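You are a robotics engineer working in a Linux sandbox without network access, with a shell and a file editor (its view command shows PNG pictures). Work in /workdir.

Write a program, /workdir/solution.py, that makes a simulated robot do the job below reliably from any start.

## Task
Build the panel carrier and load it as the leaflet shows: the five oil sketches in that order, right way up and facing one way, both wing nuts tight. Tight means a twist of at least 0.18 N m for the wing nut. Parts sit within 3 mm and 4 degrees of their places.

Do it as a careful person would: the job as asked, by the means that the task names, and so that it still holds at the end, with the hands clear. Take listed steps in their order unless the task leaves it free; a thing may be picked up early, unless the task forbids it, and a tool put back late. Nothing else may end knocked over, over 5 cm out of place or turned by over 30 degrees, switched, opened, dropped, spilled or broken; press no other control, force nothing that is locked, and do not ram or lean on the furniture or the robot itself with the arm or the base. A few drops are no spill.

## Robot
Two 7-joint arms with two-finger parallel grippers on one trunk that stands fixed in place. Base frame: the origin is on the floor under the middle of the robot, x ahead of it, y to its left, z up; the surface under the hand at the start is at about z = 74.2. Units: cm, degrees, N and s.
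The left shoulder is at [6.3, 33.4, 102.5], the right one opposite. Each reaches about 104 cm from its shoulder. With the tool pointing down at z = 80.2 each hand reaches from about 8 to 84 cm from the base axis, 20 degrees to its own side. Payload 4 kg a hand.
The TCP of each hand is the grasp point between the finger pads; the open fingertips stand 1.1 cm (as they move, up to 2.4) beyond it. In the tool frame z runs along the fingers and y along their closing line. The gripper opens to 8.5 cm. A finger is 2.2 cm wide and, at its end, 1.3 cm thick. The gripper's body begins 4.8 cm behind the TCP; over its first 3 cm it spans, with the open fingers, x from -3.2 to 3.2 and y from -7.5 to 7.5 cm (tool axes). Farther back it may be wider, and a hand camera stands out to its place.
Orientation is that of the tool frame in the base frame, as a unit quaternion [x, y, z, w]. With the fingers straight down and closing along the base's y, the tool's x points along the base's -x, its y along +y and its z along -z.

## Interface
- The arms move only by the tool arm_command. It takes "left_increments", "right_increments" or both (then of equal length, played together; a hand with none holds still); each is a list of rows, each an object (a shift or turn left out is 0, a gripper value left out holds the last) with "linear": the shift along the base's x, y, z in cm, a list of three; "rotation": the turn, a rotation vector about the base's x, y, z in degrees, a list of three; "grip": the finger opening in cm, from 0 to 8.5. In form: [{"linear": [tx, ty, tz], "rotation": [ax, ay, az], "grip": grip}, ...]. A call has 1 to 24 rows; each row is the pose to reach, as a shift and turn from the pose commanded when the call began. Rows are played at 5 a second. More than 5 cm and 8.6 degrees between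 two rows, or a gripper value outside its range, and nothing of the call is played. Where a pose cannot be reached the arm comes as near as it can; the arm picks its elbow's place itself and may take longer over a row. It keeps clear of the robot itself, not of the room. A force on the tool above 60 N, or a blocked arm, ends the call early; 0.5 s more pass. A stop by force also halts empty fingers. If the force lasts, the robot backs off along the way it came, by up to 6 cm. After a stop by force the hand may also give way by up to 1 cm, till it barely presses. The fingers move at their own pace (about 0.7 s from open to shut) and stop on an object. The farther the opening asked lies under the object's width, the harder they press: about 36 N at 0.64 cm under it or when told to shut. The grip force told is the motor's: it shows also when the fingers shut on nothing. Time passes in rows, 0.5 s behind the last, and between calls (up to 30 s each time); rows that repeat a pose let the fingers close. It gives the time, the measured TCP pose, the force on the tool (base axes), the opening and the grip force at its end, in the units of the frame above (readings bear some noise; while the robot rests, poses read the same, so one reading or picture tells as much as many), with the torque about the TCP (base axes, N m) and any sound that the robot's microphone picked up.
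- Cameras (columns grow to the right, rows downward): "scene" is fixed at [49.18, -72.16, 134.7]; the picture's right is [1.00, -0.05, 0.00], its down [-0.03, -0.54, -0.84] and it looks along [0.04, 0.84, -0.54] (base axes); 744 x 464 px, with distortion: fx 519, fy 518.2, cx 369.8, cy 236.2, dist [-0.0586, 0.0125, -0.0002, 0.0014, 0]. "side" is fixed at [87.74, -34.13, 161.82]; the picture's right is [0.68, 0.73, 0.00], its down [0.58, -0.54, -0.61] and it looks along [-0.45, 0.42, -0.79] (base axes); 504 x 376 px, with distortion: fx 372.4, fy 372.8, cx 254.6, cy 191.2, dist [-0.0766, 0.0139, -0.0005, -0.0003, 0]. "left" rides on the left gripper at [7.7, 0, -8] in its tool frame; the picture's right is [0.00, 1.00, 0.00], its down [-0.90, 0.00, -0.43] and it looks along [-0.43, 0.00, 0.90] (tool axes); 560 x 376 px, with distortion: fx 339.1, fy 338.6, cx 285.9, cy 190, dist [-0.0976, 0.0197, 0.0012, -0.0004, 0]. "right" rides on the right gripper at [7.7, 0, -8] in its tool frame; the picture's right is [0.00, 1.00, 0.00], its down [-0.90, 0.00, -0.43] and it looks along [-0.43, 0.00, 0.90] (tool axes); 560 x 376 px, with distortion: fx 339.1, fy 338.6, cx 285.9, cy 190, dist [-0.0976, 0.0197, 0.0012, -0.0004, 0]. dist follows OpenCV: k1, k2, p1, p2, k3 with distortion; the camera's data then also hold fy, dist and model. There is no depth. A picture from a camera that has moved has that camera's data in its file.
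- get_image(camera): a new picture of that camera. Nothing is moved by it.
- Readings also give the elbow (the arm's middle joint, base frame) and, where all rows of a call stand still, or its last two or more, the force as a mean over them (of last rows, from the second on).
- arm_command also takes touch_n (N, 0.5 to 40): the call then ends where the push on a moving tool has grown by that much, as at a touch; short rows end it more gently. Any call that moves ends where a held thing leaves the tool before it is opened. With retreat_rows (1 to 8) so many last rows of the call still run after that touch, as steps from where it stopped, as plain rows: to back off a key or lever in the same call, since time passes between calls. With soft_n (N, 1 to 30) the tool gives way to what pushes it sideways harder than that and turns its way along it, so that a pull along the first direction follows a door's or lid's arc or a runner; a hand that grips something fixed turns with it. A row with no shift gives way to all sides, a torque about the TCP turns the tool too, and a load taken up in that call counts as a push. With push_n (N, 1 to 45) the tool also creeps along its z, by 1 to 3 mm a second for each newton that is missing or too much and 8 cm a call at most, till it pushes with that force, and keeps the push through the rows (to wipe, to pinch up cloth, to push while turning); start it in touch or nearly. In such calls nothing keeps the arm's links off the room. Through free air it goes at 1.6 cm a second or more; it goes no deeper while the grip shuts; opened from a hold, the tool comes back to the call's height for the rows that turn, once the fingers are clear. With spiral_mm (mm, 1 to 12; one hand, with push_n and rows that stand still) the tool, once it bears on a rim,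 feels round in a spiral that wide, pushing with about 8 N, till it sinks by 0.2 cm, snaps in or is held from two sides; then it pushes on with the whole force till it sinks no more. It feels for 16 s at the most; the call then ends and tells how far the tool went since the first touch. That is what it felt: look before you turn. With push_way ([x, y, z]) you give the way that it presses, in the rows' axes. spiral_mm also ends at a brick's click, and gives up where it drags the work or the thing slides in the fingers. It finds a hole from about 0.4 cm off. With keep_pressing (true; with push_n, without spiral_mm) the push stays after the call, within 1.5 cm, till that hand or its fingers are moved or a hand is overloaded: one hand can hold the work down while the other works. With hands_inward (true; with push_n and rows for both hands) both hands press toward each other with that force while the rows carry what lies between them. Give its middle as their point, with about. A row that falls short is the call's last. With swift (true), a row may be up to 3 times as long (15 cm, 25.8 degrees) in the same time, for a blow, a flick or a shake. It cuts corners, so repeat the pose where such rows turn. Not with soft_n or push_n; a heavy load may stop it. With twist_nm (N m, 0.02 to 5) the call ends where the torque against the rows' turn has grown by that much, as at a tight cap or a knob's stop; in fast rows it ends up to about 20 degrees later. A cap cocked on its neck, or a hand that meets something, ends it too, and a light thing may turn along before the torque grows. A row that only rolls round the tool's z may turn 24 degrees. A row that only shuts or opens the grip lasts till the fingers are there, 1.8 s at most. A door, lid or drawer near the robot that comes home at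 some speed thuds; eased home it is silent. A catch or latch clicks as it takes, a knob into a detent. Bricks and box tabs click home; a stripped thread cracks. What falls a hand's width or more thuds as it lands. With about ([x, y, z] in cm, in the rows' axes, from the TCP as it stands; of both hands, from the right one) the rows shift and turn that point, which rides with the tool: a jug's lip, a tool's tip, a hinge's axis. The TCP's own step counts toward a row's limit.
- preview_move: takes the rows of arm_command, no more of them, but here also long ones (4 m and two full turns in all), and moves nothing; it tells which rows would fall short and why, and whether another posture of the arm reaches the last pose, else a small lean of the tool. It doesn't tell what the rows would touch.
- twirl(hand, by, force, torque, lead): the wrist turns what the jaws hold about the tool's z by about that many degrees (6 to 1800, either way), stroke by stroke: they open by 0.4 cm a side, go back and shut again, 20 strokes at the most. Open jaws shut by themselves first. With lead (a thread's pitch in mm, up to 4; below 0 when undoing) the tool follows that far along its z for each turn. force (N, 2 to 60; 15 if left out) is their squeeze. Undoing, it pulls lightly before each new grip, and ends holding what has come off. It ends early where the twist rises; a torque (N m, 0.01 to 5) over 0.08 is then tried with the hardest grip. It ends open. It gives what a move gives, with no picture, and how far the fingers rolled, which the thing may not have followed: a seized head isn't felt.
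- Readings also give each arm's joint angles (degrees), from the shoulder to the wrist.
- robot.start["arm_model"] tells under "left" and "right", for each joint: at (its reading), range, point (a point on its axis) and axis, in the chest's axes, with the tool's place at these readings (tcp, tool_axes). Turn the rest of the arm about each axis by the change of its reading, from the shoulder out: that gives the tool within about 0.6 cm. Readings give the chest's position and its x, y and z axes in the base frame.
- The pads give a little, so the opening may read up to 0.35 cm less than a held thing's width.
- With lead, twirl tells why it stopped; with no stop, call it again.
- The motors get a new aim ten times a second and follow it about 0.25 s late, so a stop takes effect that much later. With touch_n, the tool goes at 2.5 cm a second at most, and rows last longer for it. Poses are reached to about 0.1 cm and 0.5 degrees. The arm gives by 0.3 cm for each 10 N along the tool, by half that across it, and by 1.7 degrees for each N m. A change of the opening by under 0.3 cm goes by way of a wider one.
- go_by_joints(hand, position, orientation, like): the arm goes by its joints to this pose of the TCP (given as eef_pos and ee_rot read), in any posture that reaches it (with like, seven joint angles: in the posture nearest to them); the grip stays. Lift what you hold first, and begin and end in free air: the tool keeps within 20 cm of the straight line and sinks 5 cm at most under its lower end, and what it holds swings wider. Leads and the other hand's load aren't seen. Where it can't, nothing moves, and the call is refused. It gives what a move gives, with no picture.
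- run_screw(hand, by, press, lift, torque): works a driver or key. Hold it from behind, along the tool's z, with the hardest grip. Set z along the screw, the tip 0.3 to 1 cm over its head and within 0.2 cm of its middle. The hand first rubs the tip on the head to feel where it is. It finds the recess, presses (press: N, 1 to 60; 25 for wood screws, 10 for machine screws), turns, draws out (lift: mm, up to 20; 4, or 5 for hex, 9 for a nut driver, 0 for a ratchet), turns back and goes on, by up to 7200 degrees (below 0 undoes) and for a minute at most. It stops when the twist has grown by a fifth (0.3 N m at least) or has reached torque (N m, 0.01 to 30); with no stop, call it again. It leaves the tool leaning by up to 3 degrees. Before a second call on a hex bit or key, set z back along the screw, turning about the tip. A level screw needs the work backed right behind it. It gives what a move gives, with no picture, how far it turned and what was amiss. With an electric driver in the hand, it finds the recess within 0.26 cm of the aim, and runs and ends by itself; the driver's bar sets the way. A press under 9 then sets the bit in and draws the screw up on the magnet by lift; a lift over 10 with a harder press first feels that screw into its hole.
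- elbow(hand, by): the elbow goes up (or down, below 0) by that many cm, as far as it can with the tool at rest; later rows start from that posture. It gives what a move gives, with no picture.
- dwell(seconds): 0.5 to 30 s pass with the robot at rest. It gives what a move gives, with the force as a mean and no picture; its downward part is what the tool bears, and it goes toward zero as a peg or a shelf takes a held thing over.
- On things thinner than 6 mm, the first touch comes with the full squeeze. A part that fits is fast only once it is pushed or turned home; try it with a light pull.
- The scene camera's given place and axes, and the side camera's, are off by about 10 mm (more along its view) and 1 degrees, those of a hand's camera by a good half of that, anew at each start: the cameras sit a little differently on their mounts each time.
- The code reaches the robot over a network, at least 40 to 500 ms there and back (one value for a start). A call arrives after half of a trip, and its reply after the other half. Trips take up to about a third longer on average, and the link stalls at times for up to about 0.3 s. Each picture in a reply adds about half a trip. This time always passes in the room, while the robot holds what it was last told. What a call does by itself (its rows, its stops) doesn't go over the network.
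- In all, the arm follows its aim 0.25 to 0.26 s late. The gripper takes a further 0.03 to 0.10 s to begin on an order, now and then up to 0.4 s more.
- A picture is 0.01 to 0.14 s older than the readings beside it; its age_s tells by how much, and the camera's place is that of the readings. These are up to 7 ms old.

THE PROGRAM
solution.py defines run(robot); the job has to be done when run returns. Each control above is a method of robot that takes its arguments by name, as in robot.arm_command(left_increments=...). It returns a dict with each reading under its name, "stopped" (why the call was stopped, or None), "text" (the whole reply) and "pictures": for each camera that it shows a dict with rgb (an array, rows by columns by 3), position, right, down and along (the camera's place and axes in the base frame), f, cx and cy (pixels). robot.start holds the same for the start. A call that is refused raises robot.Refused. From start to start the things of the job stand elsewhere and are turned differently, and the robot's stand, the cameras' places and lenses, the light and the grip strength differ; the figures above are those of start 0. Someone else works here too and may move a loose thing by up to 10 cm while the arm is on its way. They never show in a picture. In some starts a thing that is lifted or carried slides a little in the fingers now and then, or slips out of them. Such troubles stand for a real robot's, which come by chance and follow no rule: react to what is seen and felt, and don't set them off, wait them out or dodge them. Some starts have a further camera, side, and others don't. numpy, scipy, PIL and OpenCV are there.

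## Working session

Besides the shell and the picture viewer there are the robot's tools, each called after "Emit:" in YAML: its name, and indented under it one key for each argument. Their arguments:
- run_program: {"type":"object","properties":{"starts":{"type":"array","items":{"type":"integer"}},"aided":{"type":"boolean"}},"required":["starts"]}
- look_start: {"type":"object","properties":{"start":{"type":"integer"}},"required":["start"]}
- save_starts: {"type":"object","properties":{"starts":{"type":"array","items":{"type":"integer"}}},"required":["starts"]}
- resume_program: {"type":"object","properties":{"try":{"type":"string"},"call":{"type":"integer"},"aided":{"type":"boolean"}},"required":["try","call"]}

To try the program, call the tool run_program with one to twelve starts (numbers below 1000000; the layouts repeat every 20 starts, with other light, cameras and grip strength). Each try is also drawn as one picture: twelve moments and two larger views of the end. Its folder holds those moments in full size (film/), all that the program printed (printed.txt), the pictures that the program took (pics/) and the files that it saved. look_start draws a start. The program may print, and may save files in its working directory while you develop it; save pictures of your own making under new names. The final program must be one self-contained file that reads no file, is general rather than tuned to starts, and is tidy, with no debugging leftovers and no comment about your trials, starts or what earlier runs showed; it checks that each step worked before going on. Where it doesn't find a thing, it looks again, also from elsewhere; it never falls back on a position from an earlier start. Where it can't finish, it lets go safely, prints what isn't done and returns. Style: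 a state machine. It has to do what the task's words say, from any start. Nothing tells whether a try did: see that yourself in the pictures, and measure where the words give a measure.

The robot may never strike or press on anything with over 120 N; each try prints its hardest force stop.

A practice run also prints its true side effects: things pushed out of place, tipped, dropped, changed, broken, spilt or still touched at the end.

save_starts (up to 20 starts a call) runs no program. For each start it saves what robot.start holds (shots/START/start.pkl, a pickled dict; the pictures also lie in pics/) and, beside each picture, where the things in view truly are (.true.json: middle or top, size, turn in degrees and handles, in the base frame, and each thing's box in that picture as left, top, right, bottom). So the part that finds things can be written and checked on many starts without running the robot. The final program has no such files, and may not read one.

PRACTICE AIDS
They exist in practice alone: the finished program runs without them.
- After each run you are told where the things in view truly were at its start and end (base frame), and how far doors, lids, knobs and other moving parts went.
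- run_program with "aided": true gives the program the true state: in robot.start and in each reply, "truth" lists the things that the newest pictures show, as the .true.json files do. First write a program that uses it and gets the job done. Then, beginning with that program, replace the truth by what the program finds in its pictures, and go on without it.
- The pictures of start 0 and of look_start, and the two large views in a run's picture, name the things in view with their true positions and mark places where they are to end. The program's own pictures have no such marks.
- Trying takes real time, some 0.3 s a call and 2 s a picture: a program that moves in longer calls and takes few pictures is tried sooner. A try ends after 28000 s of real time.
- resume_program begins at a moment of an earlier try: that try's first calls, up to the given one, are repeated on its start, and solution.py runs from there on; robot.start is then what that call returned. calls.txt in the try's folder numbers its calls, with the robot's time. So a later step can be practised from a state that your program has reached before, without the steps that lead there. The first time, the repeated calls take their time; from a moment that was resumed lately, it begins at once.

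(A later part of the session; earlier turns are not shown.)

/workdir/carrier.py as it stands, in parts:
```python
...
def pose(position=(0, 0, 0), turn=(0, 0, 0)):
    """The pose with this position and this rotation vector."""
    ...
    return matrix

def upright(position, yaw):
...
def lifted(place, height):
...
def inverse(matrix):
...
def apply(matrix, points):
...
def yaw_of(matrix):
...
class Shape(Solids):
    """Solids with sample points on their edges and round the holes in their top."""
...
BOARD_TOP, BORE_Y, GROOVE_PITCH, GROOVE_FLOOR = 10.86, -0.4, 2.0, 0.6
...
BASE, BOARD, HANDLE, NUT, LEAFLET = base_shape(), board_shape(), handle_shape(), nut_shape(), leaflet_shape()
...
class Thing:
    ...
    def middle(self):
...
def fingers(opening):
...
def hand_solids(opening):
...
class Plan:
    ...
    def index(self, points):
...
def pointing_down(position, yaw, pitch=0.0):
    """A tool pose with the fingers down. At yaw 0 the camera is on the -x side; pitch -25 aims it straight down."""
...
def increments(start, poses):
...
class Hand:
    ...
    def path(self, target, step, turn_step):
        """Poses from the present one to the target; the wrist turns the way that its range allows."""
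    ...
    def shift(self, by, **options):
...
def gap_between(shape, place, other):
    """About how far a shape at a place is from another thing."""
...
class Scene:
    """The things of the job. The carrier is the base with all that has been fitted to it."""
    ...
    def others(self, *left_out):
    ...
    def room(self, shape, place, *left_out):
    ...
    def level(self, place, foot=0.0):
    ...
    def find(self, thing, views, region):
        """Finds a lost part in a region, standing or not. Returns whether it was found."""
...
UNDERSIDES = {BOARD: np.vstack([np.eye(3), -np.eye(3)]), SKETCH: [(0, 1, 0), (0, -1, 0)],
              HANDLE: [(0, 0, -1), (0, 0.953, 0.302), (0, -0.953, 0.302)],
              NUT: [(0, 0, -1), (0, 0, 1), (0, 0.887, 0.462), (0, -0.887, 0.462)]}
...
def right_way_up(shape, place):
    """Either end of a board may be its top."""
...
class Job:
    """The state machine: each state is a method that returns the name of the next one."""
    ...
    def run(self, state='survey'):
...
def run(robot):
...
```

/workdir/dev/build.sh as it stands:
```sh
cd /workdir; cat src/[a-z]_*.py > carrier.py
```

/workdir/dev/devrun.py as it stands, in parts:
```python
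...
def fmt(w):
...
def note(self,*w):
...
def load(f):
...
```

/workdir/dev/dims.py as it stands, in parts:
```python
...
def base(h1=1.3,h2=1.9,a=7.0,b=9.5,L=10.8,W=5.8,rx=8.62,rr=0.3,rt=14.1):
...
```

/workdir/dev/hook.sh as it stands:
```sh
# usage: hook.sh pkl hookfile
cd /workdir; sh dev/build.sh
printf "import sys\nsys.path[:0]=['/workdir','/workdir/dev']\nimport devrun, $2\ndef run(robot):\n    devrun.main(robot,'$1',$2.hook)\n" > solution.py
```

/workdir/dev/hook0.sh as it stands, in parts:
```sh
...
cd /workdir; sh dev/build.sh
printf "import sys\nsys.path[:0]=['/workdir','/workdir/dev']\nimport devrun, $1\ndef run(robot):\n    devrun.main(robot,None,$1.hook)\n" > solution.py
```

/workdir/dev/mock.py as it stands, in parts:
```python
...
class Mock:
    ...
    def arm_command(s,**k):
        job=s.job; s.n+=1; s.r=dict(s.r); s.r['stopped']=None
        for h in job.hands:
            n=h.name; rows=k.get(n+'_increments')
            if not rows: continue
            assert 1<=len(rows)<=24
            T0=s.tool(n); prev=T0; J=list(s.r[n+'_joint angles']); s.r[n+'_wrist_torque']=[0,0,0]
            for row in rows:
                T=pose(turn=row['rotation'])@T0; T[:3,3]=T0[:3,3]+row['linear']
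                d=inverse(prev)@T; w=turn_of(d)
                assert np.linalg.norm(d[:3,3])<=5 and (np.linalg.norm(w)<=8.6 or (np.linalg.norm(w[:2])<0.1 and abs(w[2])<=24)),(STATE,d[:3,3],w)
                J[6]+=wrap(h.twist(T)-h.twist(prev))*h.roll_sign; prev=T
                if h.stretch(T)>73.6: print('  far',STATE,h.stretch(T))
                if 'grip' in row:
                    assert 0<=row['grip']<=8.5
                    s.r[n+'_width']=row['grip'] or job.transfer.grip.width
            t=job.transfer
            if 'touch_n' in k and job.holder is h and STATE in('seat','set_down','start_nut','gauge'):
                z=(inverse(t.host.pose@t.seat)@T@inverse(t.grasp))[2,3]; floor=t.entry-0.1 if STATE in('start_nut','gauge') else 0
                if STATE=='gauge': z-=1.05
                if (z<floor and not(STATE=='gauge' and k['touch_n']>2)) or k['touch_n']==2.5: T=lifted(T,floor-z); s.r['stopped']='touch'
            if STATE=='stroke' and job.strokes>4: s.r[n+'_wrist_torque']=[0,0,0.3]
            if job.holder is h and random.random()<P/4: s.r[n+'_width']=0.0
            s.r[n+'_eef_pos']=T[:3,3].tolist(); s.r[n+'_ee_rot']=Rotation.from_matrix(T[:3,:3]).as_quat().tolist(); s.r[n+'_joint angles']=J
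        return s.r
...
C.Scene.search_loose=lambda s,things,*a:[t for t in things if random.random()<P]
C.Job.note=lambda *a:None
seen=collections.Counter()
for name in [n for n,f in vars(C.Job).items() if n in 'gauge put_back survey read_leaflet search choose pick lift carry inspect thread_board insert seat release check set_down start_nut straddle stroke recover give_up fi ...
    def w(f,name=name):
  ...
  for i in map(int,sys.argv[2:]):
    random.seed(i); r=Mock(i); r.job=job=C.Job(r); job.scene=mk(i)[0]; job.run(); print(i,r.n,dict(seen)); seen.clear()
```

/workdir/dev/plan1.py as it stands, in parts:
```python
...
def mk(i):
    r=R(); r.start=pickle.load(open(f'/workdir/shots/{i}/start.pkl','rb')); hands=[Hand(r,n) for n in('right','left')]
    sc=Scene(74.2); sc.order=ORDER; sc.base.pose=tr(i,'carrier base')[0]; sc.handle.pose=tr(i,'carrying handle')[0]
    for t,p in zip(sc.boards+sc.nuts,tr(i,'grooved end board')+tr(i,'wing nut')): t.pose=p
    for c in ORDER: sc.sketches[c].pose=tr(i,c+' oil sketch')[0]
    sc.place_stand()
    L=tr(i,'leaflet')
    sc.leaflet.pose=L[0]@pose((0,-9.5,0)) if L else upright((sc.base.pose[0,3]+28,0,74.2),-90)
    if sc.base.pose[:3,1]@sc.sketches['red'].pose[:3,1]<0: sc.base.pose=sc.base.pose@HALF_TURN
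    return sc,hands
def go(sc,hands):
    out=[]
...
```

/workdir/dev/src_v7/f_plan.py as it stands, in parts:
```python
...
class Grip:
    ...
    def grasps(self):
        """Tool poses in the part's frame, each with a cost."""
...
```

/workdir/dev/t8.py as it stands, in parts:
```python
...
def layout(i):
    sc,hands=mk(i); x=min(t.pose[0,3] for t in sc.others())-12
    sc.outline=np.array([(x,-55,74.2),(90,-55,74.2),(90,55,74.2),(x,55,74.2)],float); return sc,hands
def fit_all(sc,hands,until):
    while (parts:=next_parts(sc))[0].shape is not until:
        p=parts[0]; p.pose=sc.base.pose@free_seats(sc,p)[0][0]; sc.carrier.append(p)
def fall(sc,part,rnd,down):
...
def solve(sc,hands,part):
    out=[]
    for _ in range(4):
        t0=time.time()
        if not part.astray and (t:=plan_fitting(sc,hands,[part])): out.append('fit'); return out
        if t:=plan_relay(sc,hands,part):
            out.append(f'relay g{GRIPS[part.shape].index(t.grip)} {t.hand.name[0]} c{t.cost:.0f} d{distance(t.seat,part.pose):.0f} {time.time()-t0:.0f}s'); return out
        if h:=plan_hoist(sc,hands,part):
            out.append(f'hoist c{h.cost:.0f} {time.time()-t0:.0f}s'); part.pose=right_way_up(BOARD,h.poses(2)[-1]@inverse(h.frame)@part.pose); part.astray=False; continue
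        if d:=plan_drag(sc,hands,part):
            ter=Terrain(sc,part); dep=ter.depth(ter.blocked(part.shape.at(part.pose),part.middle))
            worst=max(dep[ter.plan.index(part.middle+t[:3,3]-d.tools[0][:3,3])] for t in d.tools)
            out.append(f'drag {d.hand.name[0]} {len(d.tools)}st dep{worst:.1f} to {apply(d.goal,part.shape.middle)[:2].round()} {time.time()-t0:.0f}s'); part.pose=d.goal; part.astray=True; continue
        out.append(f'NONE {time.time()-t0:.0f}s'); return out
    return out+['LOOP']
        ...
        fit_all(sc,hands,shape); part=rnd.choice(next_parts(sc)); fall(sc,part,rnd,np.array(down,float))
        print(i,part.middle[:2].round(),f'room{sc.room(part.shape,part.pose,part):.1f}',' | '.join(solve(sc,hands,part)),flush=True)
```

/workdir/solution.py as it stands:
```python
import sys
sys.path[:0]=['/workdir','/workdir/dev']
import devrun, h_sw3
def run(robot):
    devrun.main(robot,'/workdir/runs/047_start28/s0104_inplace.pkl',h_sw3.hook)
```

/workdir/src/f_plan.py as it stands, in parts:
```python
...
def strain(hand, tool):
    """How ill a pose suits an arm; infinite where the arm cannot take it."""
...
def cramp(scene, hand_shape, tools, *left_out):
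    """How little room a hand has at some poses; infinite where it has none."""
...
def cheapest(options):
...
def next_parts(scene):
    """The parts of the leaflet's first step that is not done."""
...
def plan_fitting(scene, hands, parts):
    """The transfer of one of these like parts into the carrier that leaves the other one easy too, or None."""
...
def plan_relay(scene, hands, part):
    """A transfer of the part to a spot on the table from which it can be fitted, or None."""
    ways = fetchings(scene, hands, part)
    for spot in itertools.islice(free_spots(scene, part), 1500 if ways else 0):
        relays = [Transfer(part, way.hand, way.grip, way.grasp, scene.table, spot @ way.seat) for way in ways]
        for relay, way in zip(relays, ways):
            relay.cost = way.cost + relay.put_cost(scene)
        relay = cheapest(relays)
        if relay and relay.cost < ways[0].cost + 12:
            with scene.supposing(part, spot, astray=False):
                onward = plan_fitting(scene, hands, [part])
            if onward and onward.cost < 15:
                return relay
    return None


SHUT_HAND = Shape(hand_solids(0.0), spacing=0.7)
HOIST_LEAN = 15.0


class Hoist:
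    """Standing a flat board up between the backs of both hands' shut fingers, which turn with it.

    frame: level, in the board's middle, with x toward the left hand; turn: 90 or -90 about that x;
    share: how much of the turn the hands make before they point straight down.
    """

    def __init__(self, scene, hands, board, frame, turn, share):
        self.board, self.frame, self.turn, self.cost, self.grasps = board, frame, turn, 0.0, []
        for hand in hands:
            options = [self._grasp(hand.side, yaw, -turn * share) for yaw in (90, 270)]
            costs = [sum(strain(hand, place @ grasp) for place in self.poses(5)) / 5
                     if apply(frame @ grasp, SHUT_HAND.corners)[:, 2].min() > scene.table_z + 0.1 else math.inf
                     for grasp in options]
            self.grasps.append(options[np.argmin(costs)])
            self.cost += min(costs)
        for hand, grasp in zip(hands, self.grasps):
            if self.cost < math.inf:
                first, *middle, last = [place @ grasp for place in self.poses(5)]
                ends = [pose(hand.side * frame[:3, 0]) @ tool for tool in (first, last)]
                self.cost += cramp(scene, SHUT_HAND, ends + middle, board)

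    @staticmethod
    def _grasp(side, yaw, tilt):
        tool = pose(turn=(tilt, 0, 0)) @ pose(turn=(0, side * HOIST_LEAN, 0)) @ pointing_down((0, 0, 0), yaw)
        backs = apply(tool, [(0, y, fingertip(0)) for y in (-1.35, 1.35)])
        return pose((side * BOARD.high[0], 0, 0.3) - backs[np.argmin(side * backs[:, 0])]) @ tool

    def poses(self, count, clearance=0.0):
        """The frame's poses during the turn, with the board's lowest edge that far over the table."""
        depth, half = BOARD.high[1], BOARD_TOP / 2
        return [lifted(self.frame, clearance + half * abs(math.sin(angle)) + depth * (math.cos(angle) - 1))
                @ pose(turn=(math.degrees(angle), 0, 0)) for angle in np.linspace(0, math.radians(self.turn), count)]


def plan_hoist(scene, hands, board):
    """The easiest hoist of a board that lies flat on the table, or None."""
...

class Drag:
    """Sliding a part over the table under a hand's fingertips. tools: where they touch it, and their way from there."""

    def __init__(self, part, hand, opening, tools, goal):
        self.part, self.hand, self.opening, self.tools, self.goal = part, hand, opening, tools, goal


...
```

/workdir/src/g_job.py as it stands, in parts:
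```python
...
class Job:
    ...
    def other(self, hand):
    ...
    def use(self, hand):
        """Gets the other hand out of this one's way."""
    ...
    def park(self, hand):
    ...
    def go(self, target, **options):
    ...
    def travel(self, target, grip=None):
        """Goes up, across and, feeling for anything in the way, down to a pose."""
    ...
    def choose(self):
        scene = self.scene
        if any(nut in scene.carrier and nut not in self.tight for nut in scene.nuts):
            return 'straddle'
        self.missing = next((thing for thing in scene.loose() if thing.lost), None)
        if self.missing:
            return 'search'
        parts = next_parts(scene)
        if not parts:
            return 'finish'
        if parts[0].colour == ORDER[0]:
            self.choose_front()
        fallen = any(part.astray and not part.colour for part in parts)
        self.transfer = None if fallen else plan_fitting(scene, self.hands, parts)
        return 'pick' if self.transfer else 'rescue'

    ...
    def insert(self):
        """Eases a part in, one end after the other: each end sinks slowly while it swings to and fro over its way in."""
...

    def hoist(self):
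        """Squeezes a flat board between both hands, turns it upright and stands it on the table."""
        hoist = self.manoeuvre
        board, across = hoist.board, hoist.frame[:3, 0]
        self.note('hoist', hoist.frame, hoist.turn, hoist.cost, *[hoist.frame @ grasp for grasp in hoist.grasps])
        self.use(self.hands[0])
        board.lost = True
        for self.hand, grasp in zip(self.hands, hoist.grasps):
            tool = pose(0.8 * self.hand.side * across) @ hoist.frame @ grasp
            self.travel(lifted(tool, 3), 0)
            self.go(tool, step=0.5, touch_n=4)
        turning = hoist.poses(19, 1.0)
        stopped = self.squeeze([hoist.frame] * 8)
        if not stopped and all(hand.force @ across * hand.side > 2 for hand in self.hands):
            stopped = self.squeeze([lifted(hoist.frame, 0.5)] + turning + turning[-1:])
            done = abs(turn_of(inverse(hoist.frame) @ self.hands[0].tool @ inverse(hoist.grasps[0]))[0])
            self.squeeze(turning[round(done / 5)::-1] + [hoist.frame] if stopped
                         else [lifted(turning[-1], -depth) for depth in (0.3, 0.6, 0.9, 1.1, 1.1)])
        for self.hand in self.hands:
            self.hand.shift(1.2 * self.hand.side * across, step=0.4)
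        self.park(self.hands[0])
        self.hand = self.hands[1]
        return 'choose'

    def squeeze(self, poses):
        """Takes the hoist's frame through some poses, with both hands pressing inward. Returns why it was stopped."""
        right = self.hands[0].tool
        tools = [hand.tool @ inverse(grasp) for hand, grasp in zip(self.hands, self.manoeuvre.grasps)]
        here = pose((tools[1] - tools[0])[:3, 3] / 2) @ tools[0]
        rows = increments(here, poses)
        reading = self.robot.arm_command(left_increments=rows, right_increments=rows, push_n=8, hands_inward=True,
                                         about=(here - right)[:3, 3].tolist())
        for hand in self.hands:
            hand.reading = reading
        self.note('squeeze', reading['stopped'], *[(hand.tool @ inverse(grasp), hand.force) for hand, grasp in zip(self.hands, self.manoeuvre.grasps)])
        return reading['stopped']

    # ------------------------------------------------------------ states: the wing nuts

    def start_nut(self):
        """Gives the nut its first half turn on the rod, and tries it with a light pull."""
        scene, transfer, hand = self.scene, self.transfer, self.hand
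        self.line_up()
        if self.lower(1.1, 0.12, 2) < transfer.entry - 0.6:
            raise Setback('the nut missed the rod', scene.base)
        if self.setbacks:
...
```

```bash
cd /workdir; cat dev/ed.py; cp -r src dev/src_v8; cat > /tmp/e1.py <<'EOF'
import sys; sys.path.insert(0,'/workdir/dev')
s=open('/workdir/src/f_plan.py').read()
a=s.index("SHUT_HAND = Shape("); b=s.index("class Drag:")
s=s[:a]+'''SHUT_HAND = Shape(hand_solids(0.0), spacing=0.7)
NIP, NIP_LEAN, SWIVEL = np.array([0.0, 9.0, 1.5]), 15.0, 65.0


class Hoist:
    """Standing a flat board up: a corner of each hand's shut fingers nips a side of it near one end, so lightly that
    the board swivels between them, and they swing that end up over the other. At the last they turn with it.

    hinge: on the table, with x along the edge that stays there and y along the board; tilt: the hands' about that x.
    """

    def __init__(self, scene, hands, board, hinge, tilt):
        self.board, self.hinge, self.tilt = board, hinge, tilt
        self.goal = right_way_up(BOARD, hinge @ pose(turn=(90, 0, 0)) @ inverse(hinge) @ board.pose)
        self.cost, self.grasps = 0.0 if scene.room(BOARD, self.goal, board) > 0.5 else math.inf, []
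        for hand in hands:
            if self.cost < math.inf:
                cost, grasp = self._easiest_grasp(scene, hand)
                self.cost += cost
                self.grasps.append(grasp)

    def outward(self, hand):
        return self.hinge[:3, 0] * np.sign(self.hinge[1, 0]) * hand.side

    def nips(self, count):
        """The poses of the point between the nips, on an arc that closes in a little to keep the foot on the table."""
        return [self.hinge @ pose(apply(pose(turn=(angle, 0, 0)), NIP - (0, 0.4 * angle / 90, 0)),
                                  (self.tilt + max(0, angle - SWIVEL), 0, 0)) for angle in np.linspace(0, 90, count)]

    def _easiest_grasp(self, scene, hand):
        side, nips, options = np.sign(self.outward(hand) @ self.hinge[:3, 0]), self.nips(4), []
        for yaw in range(45, 360, 90):
            tool = pose(turn=(0, side * NIP_LEAN, 0)) @ pointing_down((0, 0, 0), yaw)
            tips = apply(tool, np.vstack(fingers(0)[::3]))
            grasp = pose((side * BOARD.high[0], 0, 0) - tips[np.argmin(side * tips[:, 0])]) @ tool
            if apply(nips[0] @ grasp, SHUT_HAND.corners)[:, 2].min() > scene.table_z + 0.1:
                crowding = max(0.0, 3 - (side * apply(grasp, SHUT_HAND.corners)[:, 0]).min())
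                options.append((2 * crowding + np.mean([strain(hand, nip @ grasp) for nip in nips]), grasp))
        for cost, grasp in sorted((option for option in options if option[0] < math.inf), key=lambda option: option[0]):
            tools = [pose(self.outward(hand)) @ nip @ grasp for nip in nips]
            cost += cramp(scene, SHUT_HAND, tools + [lifted(tools[0], 6)], self.board)
            if cost < math.inf:
                return cost, grasp
        return math.inf, None


def plan_hoist(scene, hands, board):
    """The easiest hoist of a board that lies flat on the table, across the robot's front. Else None."""
    if board.shape is not BOARD or board.middle[2] > scene.table_z + BOARD.high[1] + 0.15 or abs(board.pose[1, 0]) < 0.5:
        return None
    hinges = [scene.level(pose(board.middle) @ upright((0, 0, 0), yaw_of(board.pose) + yaw)) @ pose((0, -BOARD_TOP / 2, 0))
              for yaw in (0, 180)]
    return cheapest(Hoist(scene, hands, board, hinge, tilt) for hinge in hinges for tilt in (-28, -12, 4, 18))


'''+s[b:]
open('/workdir/src/f_plan.py','w').write(s)
s=open('/workdir/src/g_job.py').read()
a=s.index("    def hoist(self):"); b=s.index("    # ------------------------------------------------------------ states: the wing nuts")
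s=s[:a]+'''    def hoist(self):
        """Nips a flat board between both hands and swings it upright."""
        hoist = self.manoeuvre
        board, nips = hoist.board, hoist.nips(19)
        self.note('hoist', hoist.hinge, hoist.tilt, hoist.cost, *[nips[0] @ grasp for grasp in hoist.grasps])
        self.use(self.hands[0])
        board.lost = True
        for self.hand, grasp in zip(self.hands, hoist.grasps):
            tool = pose(0.8 * hoist.outward(self.hand)) @ nips[0] @ grasp
            self.travel(lifted(tool, 3), 0)
            self.go(tool, step=0.5, touch_n=4)
        for poses in (nips[:1] * 14, nips[1:10], nips[10:] + nips[-1:] * 3):
            if self.squeeze(poses) or any(hand.force @ hoist.outward(hand) < 1 for hand in self.hands):
                break
        else:
            board.pose = hoist.goal
        for self.hand in self.hands:
            self.hand.shift(1.2 * hoist.outward(self.hand), step=0.4)
        self.park(self.hands[0])
        self.hand = self.hands[1]
        return 'choose'

    def squeeze(self, poses):
        """Takes the point between the nips through some poses, with both hands pressing inward. Returns why it was stopped."""
        right = self.hands[0].tool
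        nips = [hand.tool @ inverse(grasp) for hand, grasp in zip(self.hands, self.manoeuvre.grasps)]
        here = pose((nips[1] - nips[0])[:3, 3] / 2) @ nips[0]
        rows = increments(here, poses)
        reading = self.robot.arm_command(left_increments=rows, right_increments=rows, push_n=3.2, hands_inward=True,
                                         about=(here - right)[:3, 3].tolist())
        for hand in self.hands:
            hand.reading = reading
        self.note('squeeze', reading['stopped'], *[(inverse(poses[-1]) @ hand.tool @ inverse(grasp), hand.force) for hand, grasp in zip(self.hands, self.manoeuvre.grasps)])
        return reading['stopped']

'''+s[b:]
s=s.replace('''        fallen = any(part.astray and not part.colour for part in parts)
        self.transfer = None if fallen else plan_fitting(scene, self.hands, parts)
''','''        fallen = [part for part in parts if part.astray and not part.colour]
        in_the_way = any(gap_between(part.shape, part.pose, other) < 0.3 for part in fallen for other in scene.carrier)
        ready = [part for part in parts if part not in fallen and not in_the_way]
        self.transfer = plan_fitting(scene, self.hands, ready) if ready else None
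''')
open('/workdir/src/g_job.py','w').write(s)
s=open('/workdir/dev/t8.py').read()
s=s.replace("part.pose=right_way_up(BOARD,h.poses(2)[-1]@inverse(h.frame)@part.pose)","part.pose=h.goal")
s=s.replace("        print(i,part.middle","""        rest=[p for p in next_parts(sc) if p is not part]
        if rest and all(gap_between(part.shape,part.pose,o)>0.3 for o in sc.carrier) and (t:=plan_fitting(sc,hands,rest)): t.part.pose=sc.base.pose@t.seat; sc.carrier.append(t.part)
        print(i,part.middle""")
open('/workdir/dev/t8.py','w').write(s)
EOF
python /tmp/e1.py; sh dev/build.sh; cd dev; (timeout 500 python t8.py board 0 1 2 3 4 5 6 7 8 9 > /tmp/a.txt &  timeout 500 python t8.py board 10 11 12 13 14 15 16 17 18 19 > /tmp/b.txt; wait); cat /tmp/a.txt /tmp/b.txt
```

```text
def sub(f,a,b,cnt=1):
    f='/workdir/src/'+f; s=open(f).read(); assert s.count(a)>=1,(f,a[:60]); open(f,'w').write(s.replace(a,b,cnt))
def between(f,a,b,new):
    f='/workdir/src/'+f; s=open(f).read(); i=s.index(a); j=s.index(b,i); open(f,'w').write(s[:i]+new+s[j:])
0 [53. 44.] room2.6 drag l 17st dep0.0 to [50. 45.] 3s | hoist c8 0s | fit
1 [29. -1.] room0.7 drag l 33st dep0.0 to [34. 17.] 5s | hoist c3 1s | relay g2 r c28 d9 3s
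2 [30.  5.] room1.6 drag r 13st dep0.0 to [32.  8.] 14s | hoist c8 1s | fit
3 [53. 16.] room5.0 drag l 20st dep0.0 to [53. 16.] 12s | hoist c7 2s | fit
4 [42. 19.] room3.4 drag l 23st dep0.0 to [42. 25.] 20s | hoist c4 1s | fit
5 [45. 15.] room0.9 drag l 20st dep0.0 to [49. 14.] 15s | hoist c4 1s | fit
6 [29.  8.] room3.6 drag r 16st dep0.0 to [31. 14.] 29s | hoist c7 1s | fit
7 [26. 19.] room5.0 hoist c10 1s | fit
8 [39.  9.] room2.0 drag r 20st dep0.0 to [40. 17.] 21s | hoist c7 1s | fit
9 [35. 20.] room5.0 drag r 27st dep0.0 to [40. 19.] 8s | hoist c3 1s | fit
10 [44.  3.] room1.7 drag l 12st dep0.0 to [45.  6.] 8s | hoist c3 1s | fit
11 [40. 11.] room3.8 hoist c14 1s | fit
12 [17.  8.] room1.1 drag r 39st dep0.0 to [26. 19.] 28s | hoist c7 1s | fit
13 [38. 30.] room1.5 drag l 16st dep0.0 to [37. 25.] 8s | hoist c4 1s | fit
14 [17. -0.] room1.8 drag l 75st dep0.0 to [40. 34.] 14s | hoist c4 1s | fit
15 [44. 25.] room5.0 drag l 8st dep0.0 to [44. 25.] 6s | hoist c4 1s | fit
16 [61. 28.] room1.4 drag l 5st dep0.0 to [62. 25.] 7s | hoist c5 2s | fit
17 [45. 27.] room5.0 drag l 12st dep0.0 to [48. 25.] 6s | hoist c4 1s | fit
18 [37. 37.] room5.0 drag l 15st dep0.0 to [42. 37.] 4s | hoist c4 1s | fit
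19 [46. 18.] room4.5 hoist c7 0s | fit
```

```bash
cd /workdir/dev; python - <<'EOF'
s=open('plan1.py').read()
s=s.replace("    return sc,hands\n","    x=min(t.pose[0,3] for t in sc.others())-12\n    sc.outline=np.array([(x,-55,74.2),(90,-55,74.2),(90,55,74.2),(x,55,74.2)],float)\n    return sc,hands\n",1)
open('plan1.py','w').write(s)
s=open('mock.py').read()
s=s.replace("C.Job.note=lambda *a:None","C.Job.note=C.Scene.note=lambda *a:None\nC.table_outline=lambda *a:OUT\nC.Scene.review=lambda *a:None\ndef find(s,t,v,r):\n    if random.random()<P: return False\n    t.astray=False\n    if t.pose[2,3]>75 or random.random()<0.3:\n        from t8 import fall\n        if t.colour: t.pose=s.stand.pose@pose(s.slots[t]) if t.pose[2,3]>75 else t.pose\n        else: fall(s,t,random,np.array(random.choice(list(UNDERSIDES[t.shape])),float))\n    return True\nC.Scene.find=find")
s=s.replace("job.scene=mk(i)[0];","job.scene=mk(i)[0]; OUT=job.scene.outline;")
s=s.replace("'gauge put_back survey","'rescue drag hoist gauge put_back survey")
s=s.replace("s.r[n+'_width']=row['grip'] or job.transfer.grip.width","s.r[n+'_width']=row['grip'] or (job.transfer.grip.width if STATE=='pick' else 0)")
s=s.replace("            if STATE=='stroke' and","            if STATE=='drag' and k.get('touch_n')==3: s.r['stopped']='touch'\n            if STATE=='hoist': s.r[n+'_ft_force']=(3*job.manoeuvre.outward(h)).tolist()\n            if STATE=='stroke' and")
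open('mock.py','w').write(s)
EOF
(timeout 550 python plan1.py > /tmp/a.txt 2>&1 & timeout 500 python -u mock.py 0.06 5 6 7 > /tmp/b.txt 2>&1; wait); cat /tmp/a.txt; tail -40 /tmp/b.txt
```

```text
0 boL 0 r1.5 | boL 0 r1.2 | puL 4 p12 r1.2 | blR 5 p5 r1.5 | grR 4 p5 | yeR 3 p5 | reR 2 p5 | haL 0 p15 r1.1 | nuL 1 | nuL 1 12
1 boL 1 | boL 2 | puR 0 p5 r1.5 | blR 0 p5 r1.4 | grR 0 p5 | yeR 0 p5 | reR 0 p5 | haL 0 p15 | nuR 1 | nuL 1 13
2 boR 0 | boR 0 | puR 0 p5 r1.5 | blR 0 p5 r1.5 | grR 2 p5 | yeR 0 p5 | reR 0 p5 | haL 0 p15 | nuL 1 | nuR 1 18
3 boL 0 | boL 1 | puR 0 p5 r1.5 | blR 0 p5 r1.5 | grR 0 p5 | yeR 0 p5 | reR 0 p5 | haL 0 p15 | nuR 1 | RELAY1 1cm nuR 0 p15 | nuR 13 r0.6 14
4 boL 0 | boL 0 | puR 0 p5 r1.5 | blR 0 p5 r1.5 | grR 0 p5 | yeR 0 p5 | reR 0 p5 | haL 0 p15 | nuR 0 | nuL 13 r0.6 12
5 boL 0 | boR 1 | puR 0 p5 r1.5 | blR 0 p5 r1.5 | grR 0 p5 | yeR 0 p5 | reR 0 p5 | haL 0 p15 | nuL 0 r1.1 | nuR 0 14
6 boL 0 | boR 1 | puR 2 p5 r1.5 | blR 1 p5 r1.4 | grR 4 p5 | yeR 1 p5 | reR 1 p5 | haL 0 p15 | nuR 1 | nuL 1 14
7 boL 0 | boL 1 | puR 1 p5 r1.5 | blR 0 p5 r1.5 | grR 3 p5 | yeR 0 p5 | reR 0 p5 | haL 0 p15 | nuL 1 | nuL 2 10
8 boR 1 | boL 1 | puR 0 p5 r1.5 | blR 0 p5 r1.5 | grR 0 p5 | yeR 0 p5 | reR 0 p5 r1.1 | haL 0 p15 | nuR 1 r1.2 | nuL 2 14
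9 boL 0 | boL 1 | puR 0 p5 r1.5 | blR 0 p5 r1.5 | grR 0 p5 | yeR 0 p5 | reR 0 p5 | haL 0 p15 | nuR 1 | nuL 8 r0.8 14
10 boR 0 | boR 1 | puR 0 p5 r1.5 | blR 0 p5 r1.5 | grR 0 p5 | yeR 0 p5 | reR 0 p5 | haL 0 p15 | nuL 1 | RELAY1 1cm nuR 3 p15 | nuR 7 r0.8 15
11 boL 0 r1.3 | boR 5 p10 | puR 0 p5 r1.5 | blR 0 p5 r1.5 | grR 0 p5 | yeR 1 p5 | reR 0 p5 | haL 0 p15 | nuR 2 | RELAY3 4cm nuL 7 p15 | nuR 5 31
12 boR 0 | boR 1 | puR 0 p5 r1.5 | blR 0 p5 r1.5 | grR 2 p5 | yeR 0 p5 | reR 0 p5 | haR 0 p15 | nuL 0 | nuL 1 15
13 boL 0 | boL 1 | puR 0 p5 r1.5 | blR 0 p5 r1.5 | grR 0 p5 | yeR 0 p5 | reR 0 p5 | haL 0 p15 | nuL 1 | RELAY3 2cm nuR 1 p15 | nuL 1 17
14 boL 0 | boR 0 | puL 4 p12 r1.2 | blR 0 p5 r1.5 | grL 4 p12 | yeR 0 p5 | reR 1 p5 | haL 0 p15 | nuL 0 | nuL 12 r0.6 15
15 boL 0 r1.0 | boL 1 | puR 0 p5 r1.5 | blR 0 p5 r1.5 | grR 0 p5 | yeR 2 p5 | reR 0 p5 | haL 1 p15 | nuR 0 | nuR 1 13
16 boL 0 | boL 1 | puR 1 p5 r1.4 | blR 0 p5 r1.4 | grR 0 p5 | yeR 0 p5 | reR 0 p5 | haL 0 p15 | nuR 2 | RELAY2 2cm nuR 10 r0.9 | nuR 5 r1.3 13
17 boL 0 | boL 5 p10 | puR 1 p5 r1.5 | blR 2 p5 r1.5 | grR 0 p5 | yeR 7 p15 | reR 1 p5 | haL 0 p15 | nuL 3 | RELAY2 2cm nuR 9 | nuR 4 14
18 boL 3 r0.9 | boL 0 | puR 2 p5 r1.4 | blR 1 p5 r1.5 | grR 1 p5 | yeR 1 p5 | reR 0 p5 | haL 0 p15 | nuL 1 | nuR 4 12
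19 boL 0 | boR 1 | puR 0 p5 r1.4 | blR 0 p5 r1.5 | grR 0 p5 | yeR 0 p5 | reR 0 p5 | haL 0 p15 | nuR 2 | nuR 6 r0.8 12
carry: the board left the fingers
Traceback (most recent call last):
  File "/workdir/dev/mock.py", line 70, in <module>
    random.seed(i); r=Mock(i); r.job=job=C.Job(r); job.scene=mk(i)[0]; OUT=job.scene.outline; job.run(); print(i,r.n,dict(seen)); seen.clear()
                                                                                              ~~~~~~~^^
  File "/workdir/carrier.py", line 1725, in run
    state = getattr(self, state)()
  File "/workdir/dev/mock.py", line 64, in g
    global STATE; STATE=name; seen[name]+=1; return f(self)
                                                    ~^^^^^^
  File "/workdir/carrier.py", line 1930, in search
    self.note('search', thing.name, thing.pose, thing.middle, 'astray' * thing.astray, 'far' * bool(thing.lost))
    ~~~~~~~~~^^^^^^^^^^^^^^^^^^^^^^^^^^^^^^^^^^^^^^^^^^^^^^^^^^^^^^^^^^^^^^^^^^^^^^^^^^^^^^^^^^^^^^^^^^^^^^^^^^^
  File "/workdir/dev/devrun.py", line 30, in note
    print(f'{R.n} p{R.pics}',*map(fmt,w),file=LOG,flush=True)
             ^^^
AttributeError: 'NoneType' object has no attribute 'n'
```

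```bash
cd /workdir/dev; sed -i '/from devrun import fmt/d' t8.py; sed -i 's/if onward and onward.cost < 15:/if onward and onward.cost < 8:/' ../src/f_plan.py; sh build.sh; (timeout 550 python plan1.py 3 10 11 13 16 17 > /tmp/a.txt 2>&1 & timeout 500 python -u mock.py 0.06 5 6 7 > /tmp/b.txt 2>&1; wait); cut -d'|' -f9- /tmp/a.txt; tail -40 /tmp/b.txt
```

```text
 nuR 1 | RELAY1 2cm nuR 1 p15 | nuR 1 r1.4 17
 nuL 1 | RELAY1 1cm nuR 3 p15 | nuR 7 r0.8 13
 nuR 2 | RELAY3 4cm nuL 7 p15 | nuR 5 34
 nuL 1 | RELAY3 2cm nuR 1 p15 | nuL 1 21
 nuR 2 | RELAY2 2cm nuR 10 r0.9 | nuR 5 r1.3 15
 nuL 3 | RELAY2 2cm nuR 9 | nuR 4 14
carry: the board left the fingers
carry: the board left the fingers
pick: the board is not where it was
insert: the purple left the fingers
pick: the green is not where it was
seat: the green left the fingers
pick: the yellow is not where it was
pick: the red is not where it was
The carrier is built and loaded, and both nuts are tight.
5 487 {'survey': 1, 'choose': 23, 'pick': 19, 'lift': 15, 'carry': 14, 'recover': 8, 'search': 10, 'thread_board': 2, 'seat': 9, 'release': 9, 'check': 8, 'rescue': 2, 'drag': 1, 'set_down': 1, 'gauge': 8, 'insert': 8, 'start_nut': 2, 'straddle': 4, 'stroke': 12, 'finish': 1}
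gauge: the blue left the fingers
pick: the blue is not where it was
search: the blue was not found nearby
pick: the nut is not where it was
start_nut: the nut left the fingers
search: the nut was not found nearby
straddle: the carrier is not where it was
pick: the nut is not where it was
pick: the nut is not where it was
pick: the nut is not where it was
straddle: the carrier is not where it was
The carrier is built and loaded, and both nuts are tight.
6 514 {'survey': 3, 'choose': 25, 'pick': 18, 'lift': 13, 'carry': 12, 'thread_board': 2, 'seat': 8, 'release': 9, 'check': 8, 'gauge': 7, 'insert': 6, 'recover': 9, 'search': 13, 'start_nut': 3, 'straddle': 6, 'stroke': 12, 'rescue': 2, 'set_down': 1, 'finish': 1}
pick: the purple faces the other way
pick: the purple faces the other way
pick: the purple faces the other way
pick: the purple faces the other way
pick: the purple faces the other way
pick: the purple faces the other way
pick: the purple faces the other way
pick: the purple faces the other way
pick: the purple faces the other way
pick: the purple faces the other way
pick: the purple faces the other way
Not done: handle not fitted, red not fitted, yellow not fitted, green not fitted, blue not fitted, purple not fitted, nut not fitted, nut not fitted
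7 74 {'survey': 1, 'choose': 13, 'pick': 13, 'lift': 2, 'carry': 2, 'thread_board': 2, 'seat': 2, 'release': 2, 'check': 2, 'give_up': 1, 'put_back': 1, 'finish': 1}
```

```bash
cd /workdir/dev; ls h_*.py; cat h_drop.py; ls ../runs/038_start28/*.pkl | tail -5; python - <<'EOF'
import devrun
job,state,n=devrun.load('/workdir/runs/038_start28/s0069_flat.pkl')
for t in job.scene.things: print(t.name, None if t.pose is None else devrun.fmt(t.pose), t.astray, t.lost, t in job.scene.carrier)
print(job.holder, job.hand.name, job.scene.outline, vars(job).keys(), vars(job.scene).keys())
EOF
```

```text
h_a.py
h_b.py
h_c.py
h_drop.py
h_ins.py
h_push.py
h_sw.py
h_sw2.py
h_sw3.py
from hx import *
import random, os
def fit(job,part):
    job.transfer=plan_fitting(job.scene,job.hands,[part]); s='pick'
    while s not in('choose','survey'): s=step(job,s)
def drop(job,part,rnd):
    sc=job.scene
    job.transfer=t=plan_fitting(sc,job.hands,[part])
    if not t: return
    job.pick(); job.lift(); h=t.hand
    job.rise(); top=job.overhead(t.put(t.entry+2)); path=h.path(top,3.0,8)
    path=path[:max(1,int(len(path)*rnd.uniform(0.1,1.0)))]
    for k in range(0,len(path),20): h.play(path[k:k+20])
    part.pose=t.held_pose(); h.set_grip(t.grip.width+0.5); job.holder=None; job.robot.dwell(seconds=2)
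    save(job,'dropped_'+part.name)
    c=np.r_[part.pose[:2,3],sc.table_z+5]
    job.go(h.tool,grip=8.5)
    for twist in sorted((70,140,220,290),reverse=bool(h.wrist>180)): job.look_from(c,twist,-15,38)
    key={'board':'end board','nut':'nut'}.get(part.name,part.name)
    job.note('DROPPED',part.name,part.pose,truth(job,key)); part.pose=None
def hook(job,state):
    sc=job.scene; job.survey(); save(job,'surveyed')
    n=int(abs(sc.base.pose[0,3])*10); rnd=random.Random(n)
    mode=MODE
    todo=[]
    if mode=='sketch':
        for b in sc.boards: fit(job,b)
        todo=[sc.sketches[c] for c in rnd.sample(ORDER,2)]+[sc.nuts[0],sc.handle,sc.nuts[1]]
    else:
        todo=[sc.nuts[0],*sc.boards,sc.nuts[1],sc.handle]
    for p in todo:
        try: drop(job,p,rnd)
        except Setback as z:
            job.note('SETBACK',z); job.back_out(); p.pose=None
MODE='board'
../runs/038_start28/s0030_surveyed.pkl
../runs/038_start28/s0039_lift.pkl
../runs/038_start28/s0049_pick.pkl
../runs/038_start28/s0059_lift.pkl
../runs/038_start28/s0069_flat.pkl
base [48.11 -9.41 74.21 | 0.0 -0.0 93.0] False False True
stand [52.43 -30.44 74.20 | 0.0 0.0 -77.8] False False False
board [44.42 10.65 74.20 | 0.0 0.0 178.2] False False False
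board [50.00 38.00 75.21 | -24.8 -4.1 18.6] False False False
handle [58.60 8.45 74.20 | 0.0 0.0 88.8] False False False
leaflet [75.81 -6.81 74.20 | -0.0 -0.0 -98.0] False False False
red [52.43 -30.44 74.80 | 0.0 0.0 -77.8] False False False
yellow [63.40 -28.08 74.80 | 0.0 0.0 -77.9] False False False
green [62.00 22.00 74.79 | 21.0 -16.9 -76.4] False False False
blue [57.92 -29.29 74.80 | 0.0 0.0 -77.7] False False False
purple [46.90 -31.66 74.80 | 0.0 0.0 -77.6] False False False
nut [63.77 -0.01 74.20 | 0.0 0.0 43.4] False False False
nut [61.29 -10.94 74.20 | 0.0 0.0 117.2] False False False
None right [[ 30.  -55.   74.2]
 [ 85.  -55.   74.2]
 [ 85.   55.   74.2]
 [ 30.   55.   74.2]] dict_keys(['robot', 'hands', 'scene', 'hand', 'holder', 'transfer', 'tight', 'strokes', 'missing', 'setbacks', 'surveys', 'rescues']) dict_keys(['table_z', 'base', 'handle', 'leaflet', 'boards', 'nuts', 'sketches', 'stand', 'table', 'sought', 'things', 'carrier', 'order', 'slots', 'failed_takes', 'outline'])
```

```bash
cd /workdir/dev; cat > h_r1.py <<'EOF'
from hx import *
def until(job,test):
    c=Job.choose
    Job.choose=lambda s: None if test(s.scene) else c(s)
def hook(job,state):
    sc=job.scene; job.manoeuvre=None
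    for t in (sc.boards[1],sc.sketches['green']): t.lost=t.astray=True
    until(job,lambda sc: sc.boards[1] in sc.carrier)
    job.run('choose')
EOF
sh hook.sh /workdir/runs/038_start28/s0069_flat.pkl h_r1
```

```text
(no output)
```

Emit:
resume_program:
  try: "038_start28"
  call: 69

```text
start 28: the program ran to its end; ended at 753 s after 184 calls; force stops 0; side effects: none; picture: runs/049_start28/film.png
truly, at the start (base frame, cm): carrier base middle [48.1, -9.4, 81.3], turned -87.0 degrees; grooved end board middle [44.4, 10.6, 79.6], turned 88.0 degrees; grooved end board middle [44.8, 26.5, 79.6], turned -71.0 degrees; purple oil sketch middle [46.9, -31.7, 79.8], turned -78.0 degrees; blue oil sketch middle [57.9, -29.3, 79.8], turned -78.0 degrees; green oil sketch middle [41.4, -32.9, 79.8], turned -78.0 degrees; yellow oil sketch middle [63.3, -28.1, 79.8], turned -78.0 degrees; red oil sketch middle [52.4, -30.5, 79.8], turned -78.0 degrees; carrying handle middle [58.6, 8.4, 76.7], turned 89.0 degrees; wing nut middle [63.7, -0.1, 75.3], turned -137.0 degrees; wing nut middle [61.2, -11.0, 75.3], turned 117.0 degrees; slotted drying stand middle [52.4, -30.5, 75.4], turned -78.0 degrees; leaflet middle [85.0, -7.8, 87.5], turned -98.0 degrees
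truly, at the end (base frame, cm): carrier base middle [48.0, -9.4, 81.3], turned -87.0 degrees; grooved end board middle [47.6, -1.2, 81.0], turned 93.0 degrees; grooved end board middle [42.9, 44.7, 75.4], turned -62.0 degrees; purple oil sketch middle [46.9, -31.7, 79.8], turned -78.0 degrees; blue oil sketch middle [57.9, -29.3, 79.8], turned -78.0 degrees; green oil sketch middle [58.2, 21.2, 75.3], turned -75.0 degrees; yellow oil sketch middle [63.3, -28.1, 79.8], turned -78.0 degrees; red oil sketch middle [52.4, -30.5, 79.8], turned -78.0 degrees; carrying handle middle [58.6, 8.4, 76.7], turned 89.0 degrees; wing nut middle [63.7, -0.1, 75.3], turned -137.0 degrees; wing nut middle [61.2, -11.0, 75.3], turned 117.0 degrees
Not done: board not fitted, handle not fitted, red not fitted, yellow not fitted, green not fitted, blue not fitted, purple not fitted, nut not fitted, nut not fitted
```

```bash
cd /workdir; cut -c1-330 runs/049_start28/log.txt | grep -v -E "align|lower|slide|held" | tail -70; cat runs/049_start28/printed.txt
```

```text
154 p26 search board [47.76 39.32 75.40 | -89.1 -15.1 15.1] [45.97 44.45 75.4 ] astray 
154 p26 == choose t=398 real=236
154 p26 == rescue t=398 real=236
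154 p26 == drag t=398 real=238
154 p26 drag board left [45.97 44.45 78.74 | -180.0 0.0 0.0] [45.97 45.15 78.74 | 155.9 90.0 -0.0] 15
158 p26 dragged None [46.15 45.34 78.81 | -156.1 -89.4 -0.2] [1.8 2.4 9.7]
159 p26 == choose t=429 real=257
159 p26 == search t=429 real=257
168 p30 hunt board (1.21 0.75  90) (1.22 0.54  97) (1.21 0.75  90) (1.22 0.58  83) (1.21 0.75  90) (1.21 0.60  91) (1.21 0.75 R 90) (1.20 0.57 R 90)
168 p30 search board [47.65 39.86 75.39 | -89.1 -15.2 15.2] [45.85 44.99 75.39] astray 
168 p30 == choose t=445 real=279
168 p30 == rescue t=445 real=279
168 p30 == drag t=445 real=281
168 p30 drag board left [45.85 44.99 78.73 | -180.0 0.0 0.0] [43.05 44.99 78.73 | 173.9 46.6 -0.0] 12
172 p30 dragged None [43.22 45.23 78.83 | -173.7 -46.2 -1.1] [1.2 1.8 8. ]
173 p30 == choose t=476 real=301
173 p30 == search t=476 real=301
182 p34 hunt board (1.21 0.76  90) (1.22 0.63  96) (1.21 0.76  90) (1.23 0.51  92) (1.21 0.76 R 90) (1.20 0.52 R 90) (1.20 0.55 R 90) (1.21 0.76 R 90)
182 p34 search board [45.08 40.02 75.40 | -89.0 -15.4 15.4] [43.25 45.13 75.4 ] astray 
182 p34 == choose t=494 real=324
182 p34 == rescue t=494 real=324
182 p34 == drag t=494 real=326
182 p34 drag board left [43.25 45.13 78.74 | -180.0 0.0 0.0] [43.25 45.13 78.74 | 173.9 46.6 -0.0] 8
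186 p34 dragged None [43.49 45.20 78.83 | -173.9 -46.0 -0.5] [2.5 1.3 7.1]
187 p34 == choose t=524 real=346
187 p34 == search t=524 real=346
196 p38 hunt board (1.21 0.75  90) (1.23 0.59  90) (1.21 0.75  90) (1.21 0.61  89) (1.23 0.60  87) (1.21 0.75  90) (1.21 0.76 R 90) (1.20 0.55 R 90)
196 p38 search board [45.11 40.00 75.40 | -89.0 -15.5 15.5] [43.27 45.11 75.4 ] astray 
196 p38 == choose t=542 real=370
196 p38 == rescue t=542 real=370
196 p38 == drag t=542 real=372
196 p38 drag board left [43.27 45.11 78.74 | -180.0 0.0 0.0] [43.27 45.11 78.74 | 173.9 46.6 -0.0] 8
200 p38 dragged None [43.50 45.21 78.81 | 173.8 46.8 0.2] [1.  1.5 8.4]
201 p38 == choose t=573 real=391
201 p38 == search t=573 real=391
210 p42 hunt board (1.20 0.76  90) (1.22 0.61  84) (1.21 0.76  90) (1.22 0.62  96) (1.20 0.76  90) (1.22 0.60  84) (1.21 0.76 R 90) (1.20 0.55 R 90) (1.20 0.54 R 90) (1.21 0.76 R 90)
210 p42 search board [45.04 39.96 75.40 | -89.0 -15.5 15.5] [43.21 45.07 75.4 ] astray 
210 p42 == choose t=590 real=417
210 p42 == rescue t=590 real=417
210 p42 == drag t=590 real=419
210 p42 drag board left [43.21 45.07 78.74 | 173.9 46.6 -0.0] [43.21 45.07 78.74 | 155.9 90.0 -0.0] 8
214 p42 dragged None [43.21 45.09 78.83 | -155.7 -90.1 -0.4] [-0.8  0.3  7.8]
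215 p42 == choose t=624 real=443
215 p42 == search t=624 real=443
224 p46 hunt board (1.20 0.76  90) (1.22 0.57  97) (1.20 0.76  90) (1.22 0.58  97) (1.20 0.75  90) (1.22 0.60  90) (1.20 0.76 R 90) (1.20 0.56 R 90) (1.20 0.55 R 90) (1.20 0.75 R 90)
224 p46 search board [45.05 39.81 75.39 | -88.9 -16.7 16.7] [43.07 44.87 75.39] astray 
224 p46 == choose t=640 real=468
224 p46 == rescue t=640 real=468
224 p46 == drag t=640 real=471
224 p46 drag board left [43.07 44.87 78.73 | 173.9 46.6 -0.0] [43.07 44.87 78.73 | 155.9 90.0 -0.0] 8
228 p46 dragged None [43.21 45.17 78.83 | -155.6 -89.8 -0.9] [0.2 2.7 6.3]
229 p46 == choose t=674 real=491
229 p46 == search t=674 real=491
238 p50 hunt board (1.21 0.75  90) (1.22 0.59  96) (1.22 0.58  96) (1.21 0.74  90) (1.21 0.76 R 90) (1.20 0.48 R 90)
238 p50 search board [45.05 39.79 75.39 | -88.9 -16.7 16.7] [43.08 44.85 75.39] astray 
238 p50 == choose t=690 real=515
238 p50 == rescue t=690 real=515
238 p50 == drag t=690 real=518
238 p50 drag board left [43.08 44.85 78.73 | -180.0 0.0 0.0] [43.08 44.85 78.73 | 173.9 46.6 -0.0] 8
242 p50 dragged None [43.28 44.86 78.83 | -173.8 -46.4 -0.5] [2.5 1.4 6.3]
243 p50 == choose t=721 real=536
243 p50 == search t=721 real=536
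252 p54 hunt board (1.20 0.76  90) (1.22 0.62  97) (1.20 0.76  90) (1.21 0.60  83) (1.20 0.77  90) (1.22 0.62  97) (1.20 0.77 R 90) (1.20 0.59 R 90)
252 p54 search board [44.97 39.74 75.39 | -88.9 -16.7 16.7] [43.   44.8  75.39] astray 
252 p54 == choose t=739 real=561
252 p54 == rescue t=739 real=561
252 p54 == give_up t=739 real=561
252 p54 == put_back t=739 real=561
252 p54 == finish t=739 real=561
253 p54 == end t=752 real=567
Not done: board not fitted, handle not fitted, red not fitted, yellow not fitted, green not fitted, blue not fitted, purple not fitted, nut not fitted, nut not fitted
```

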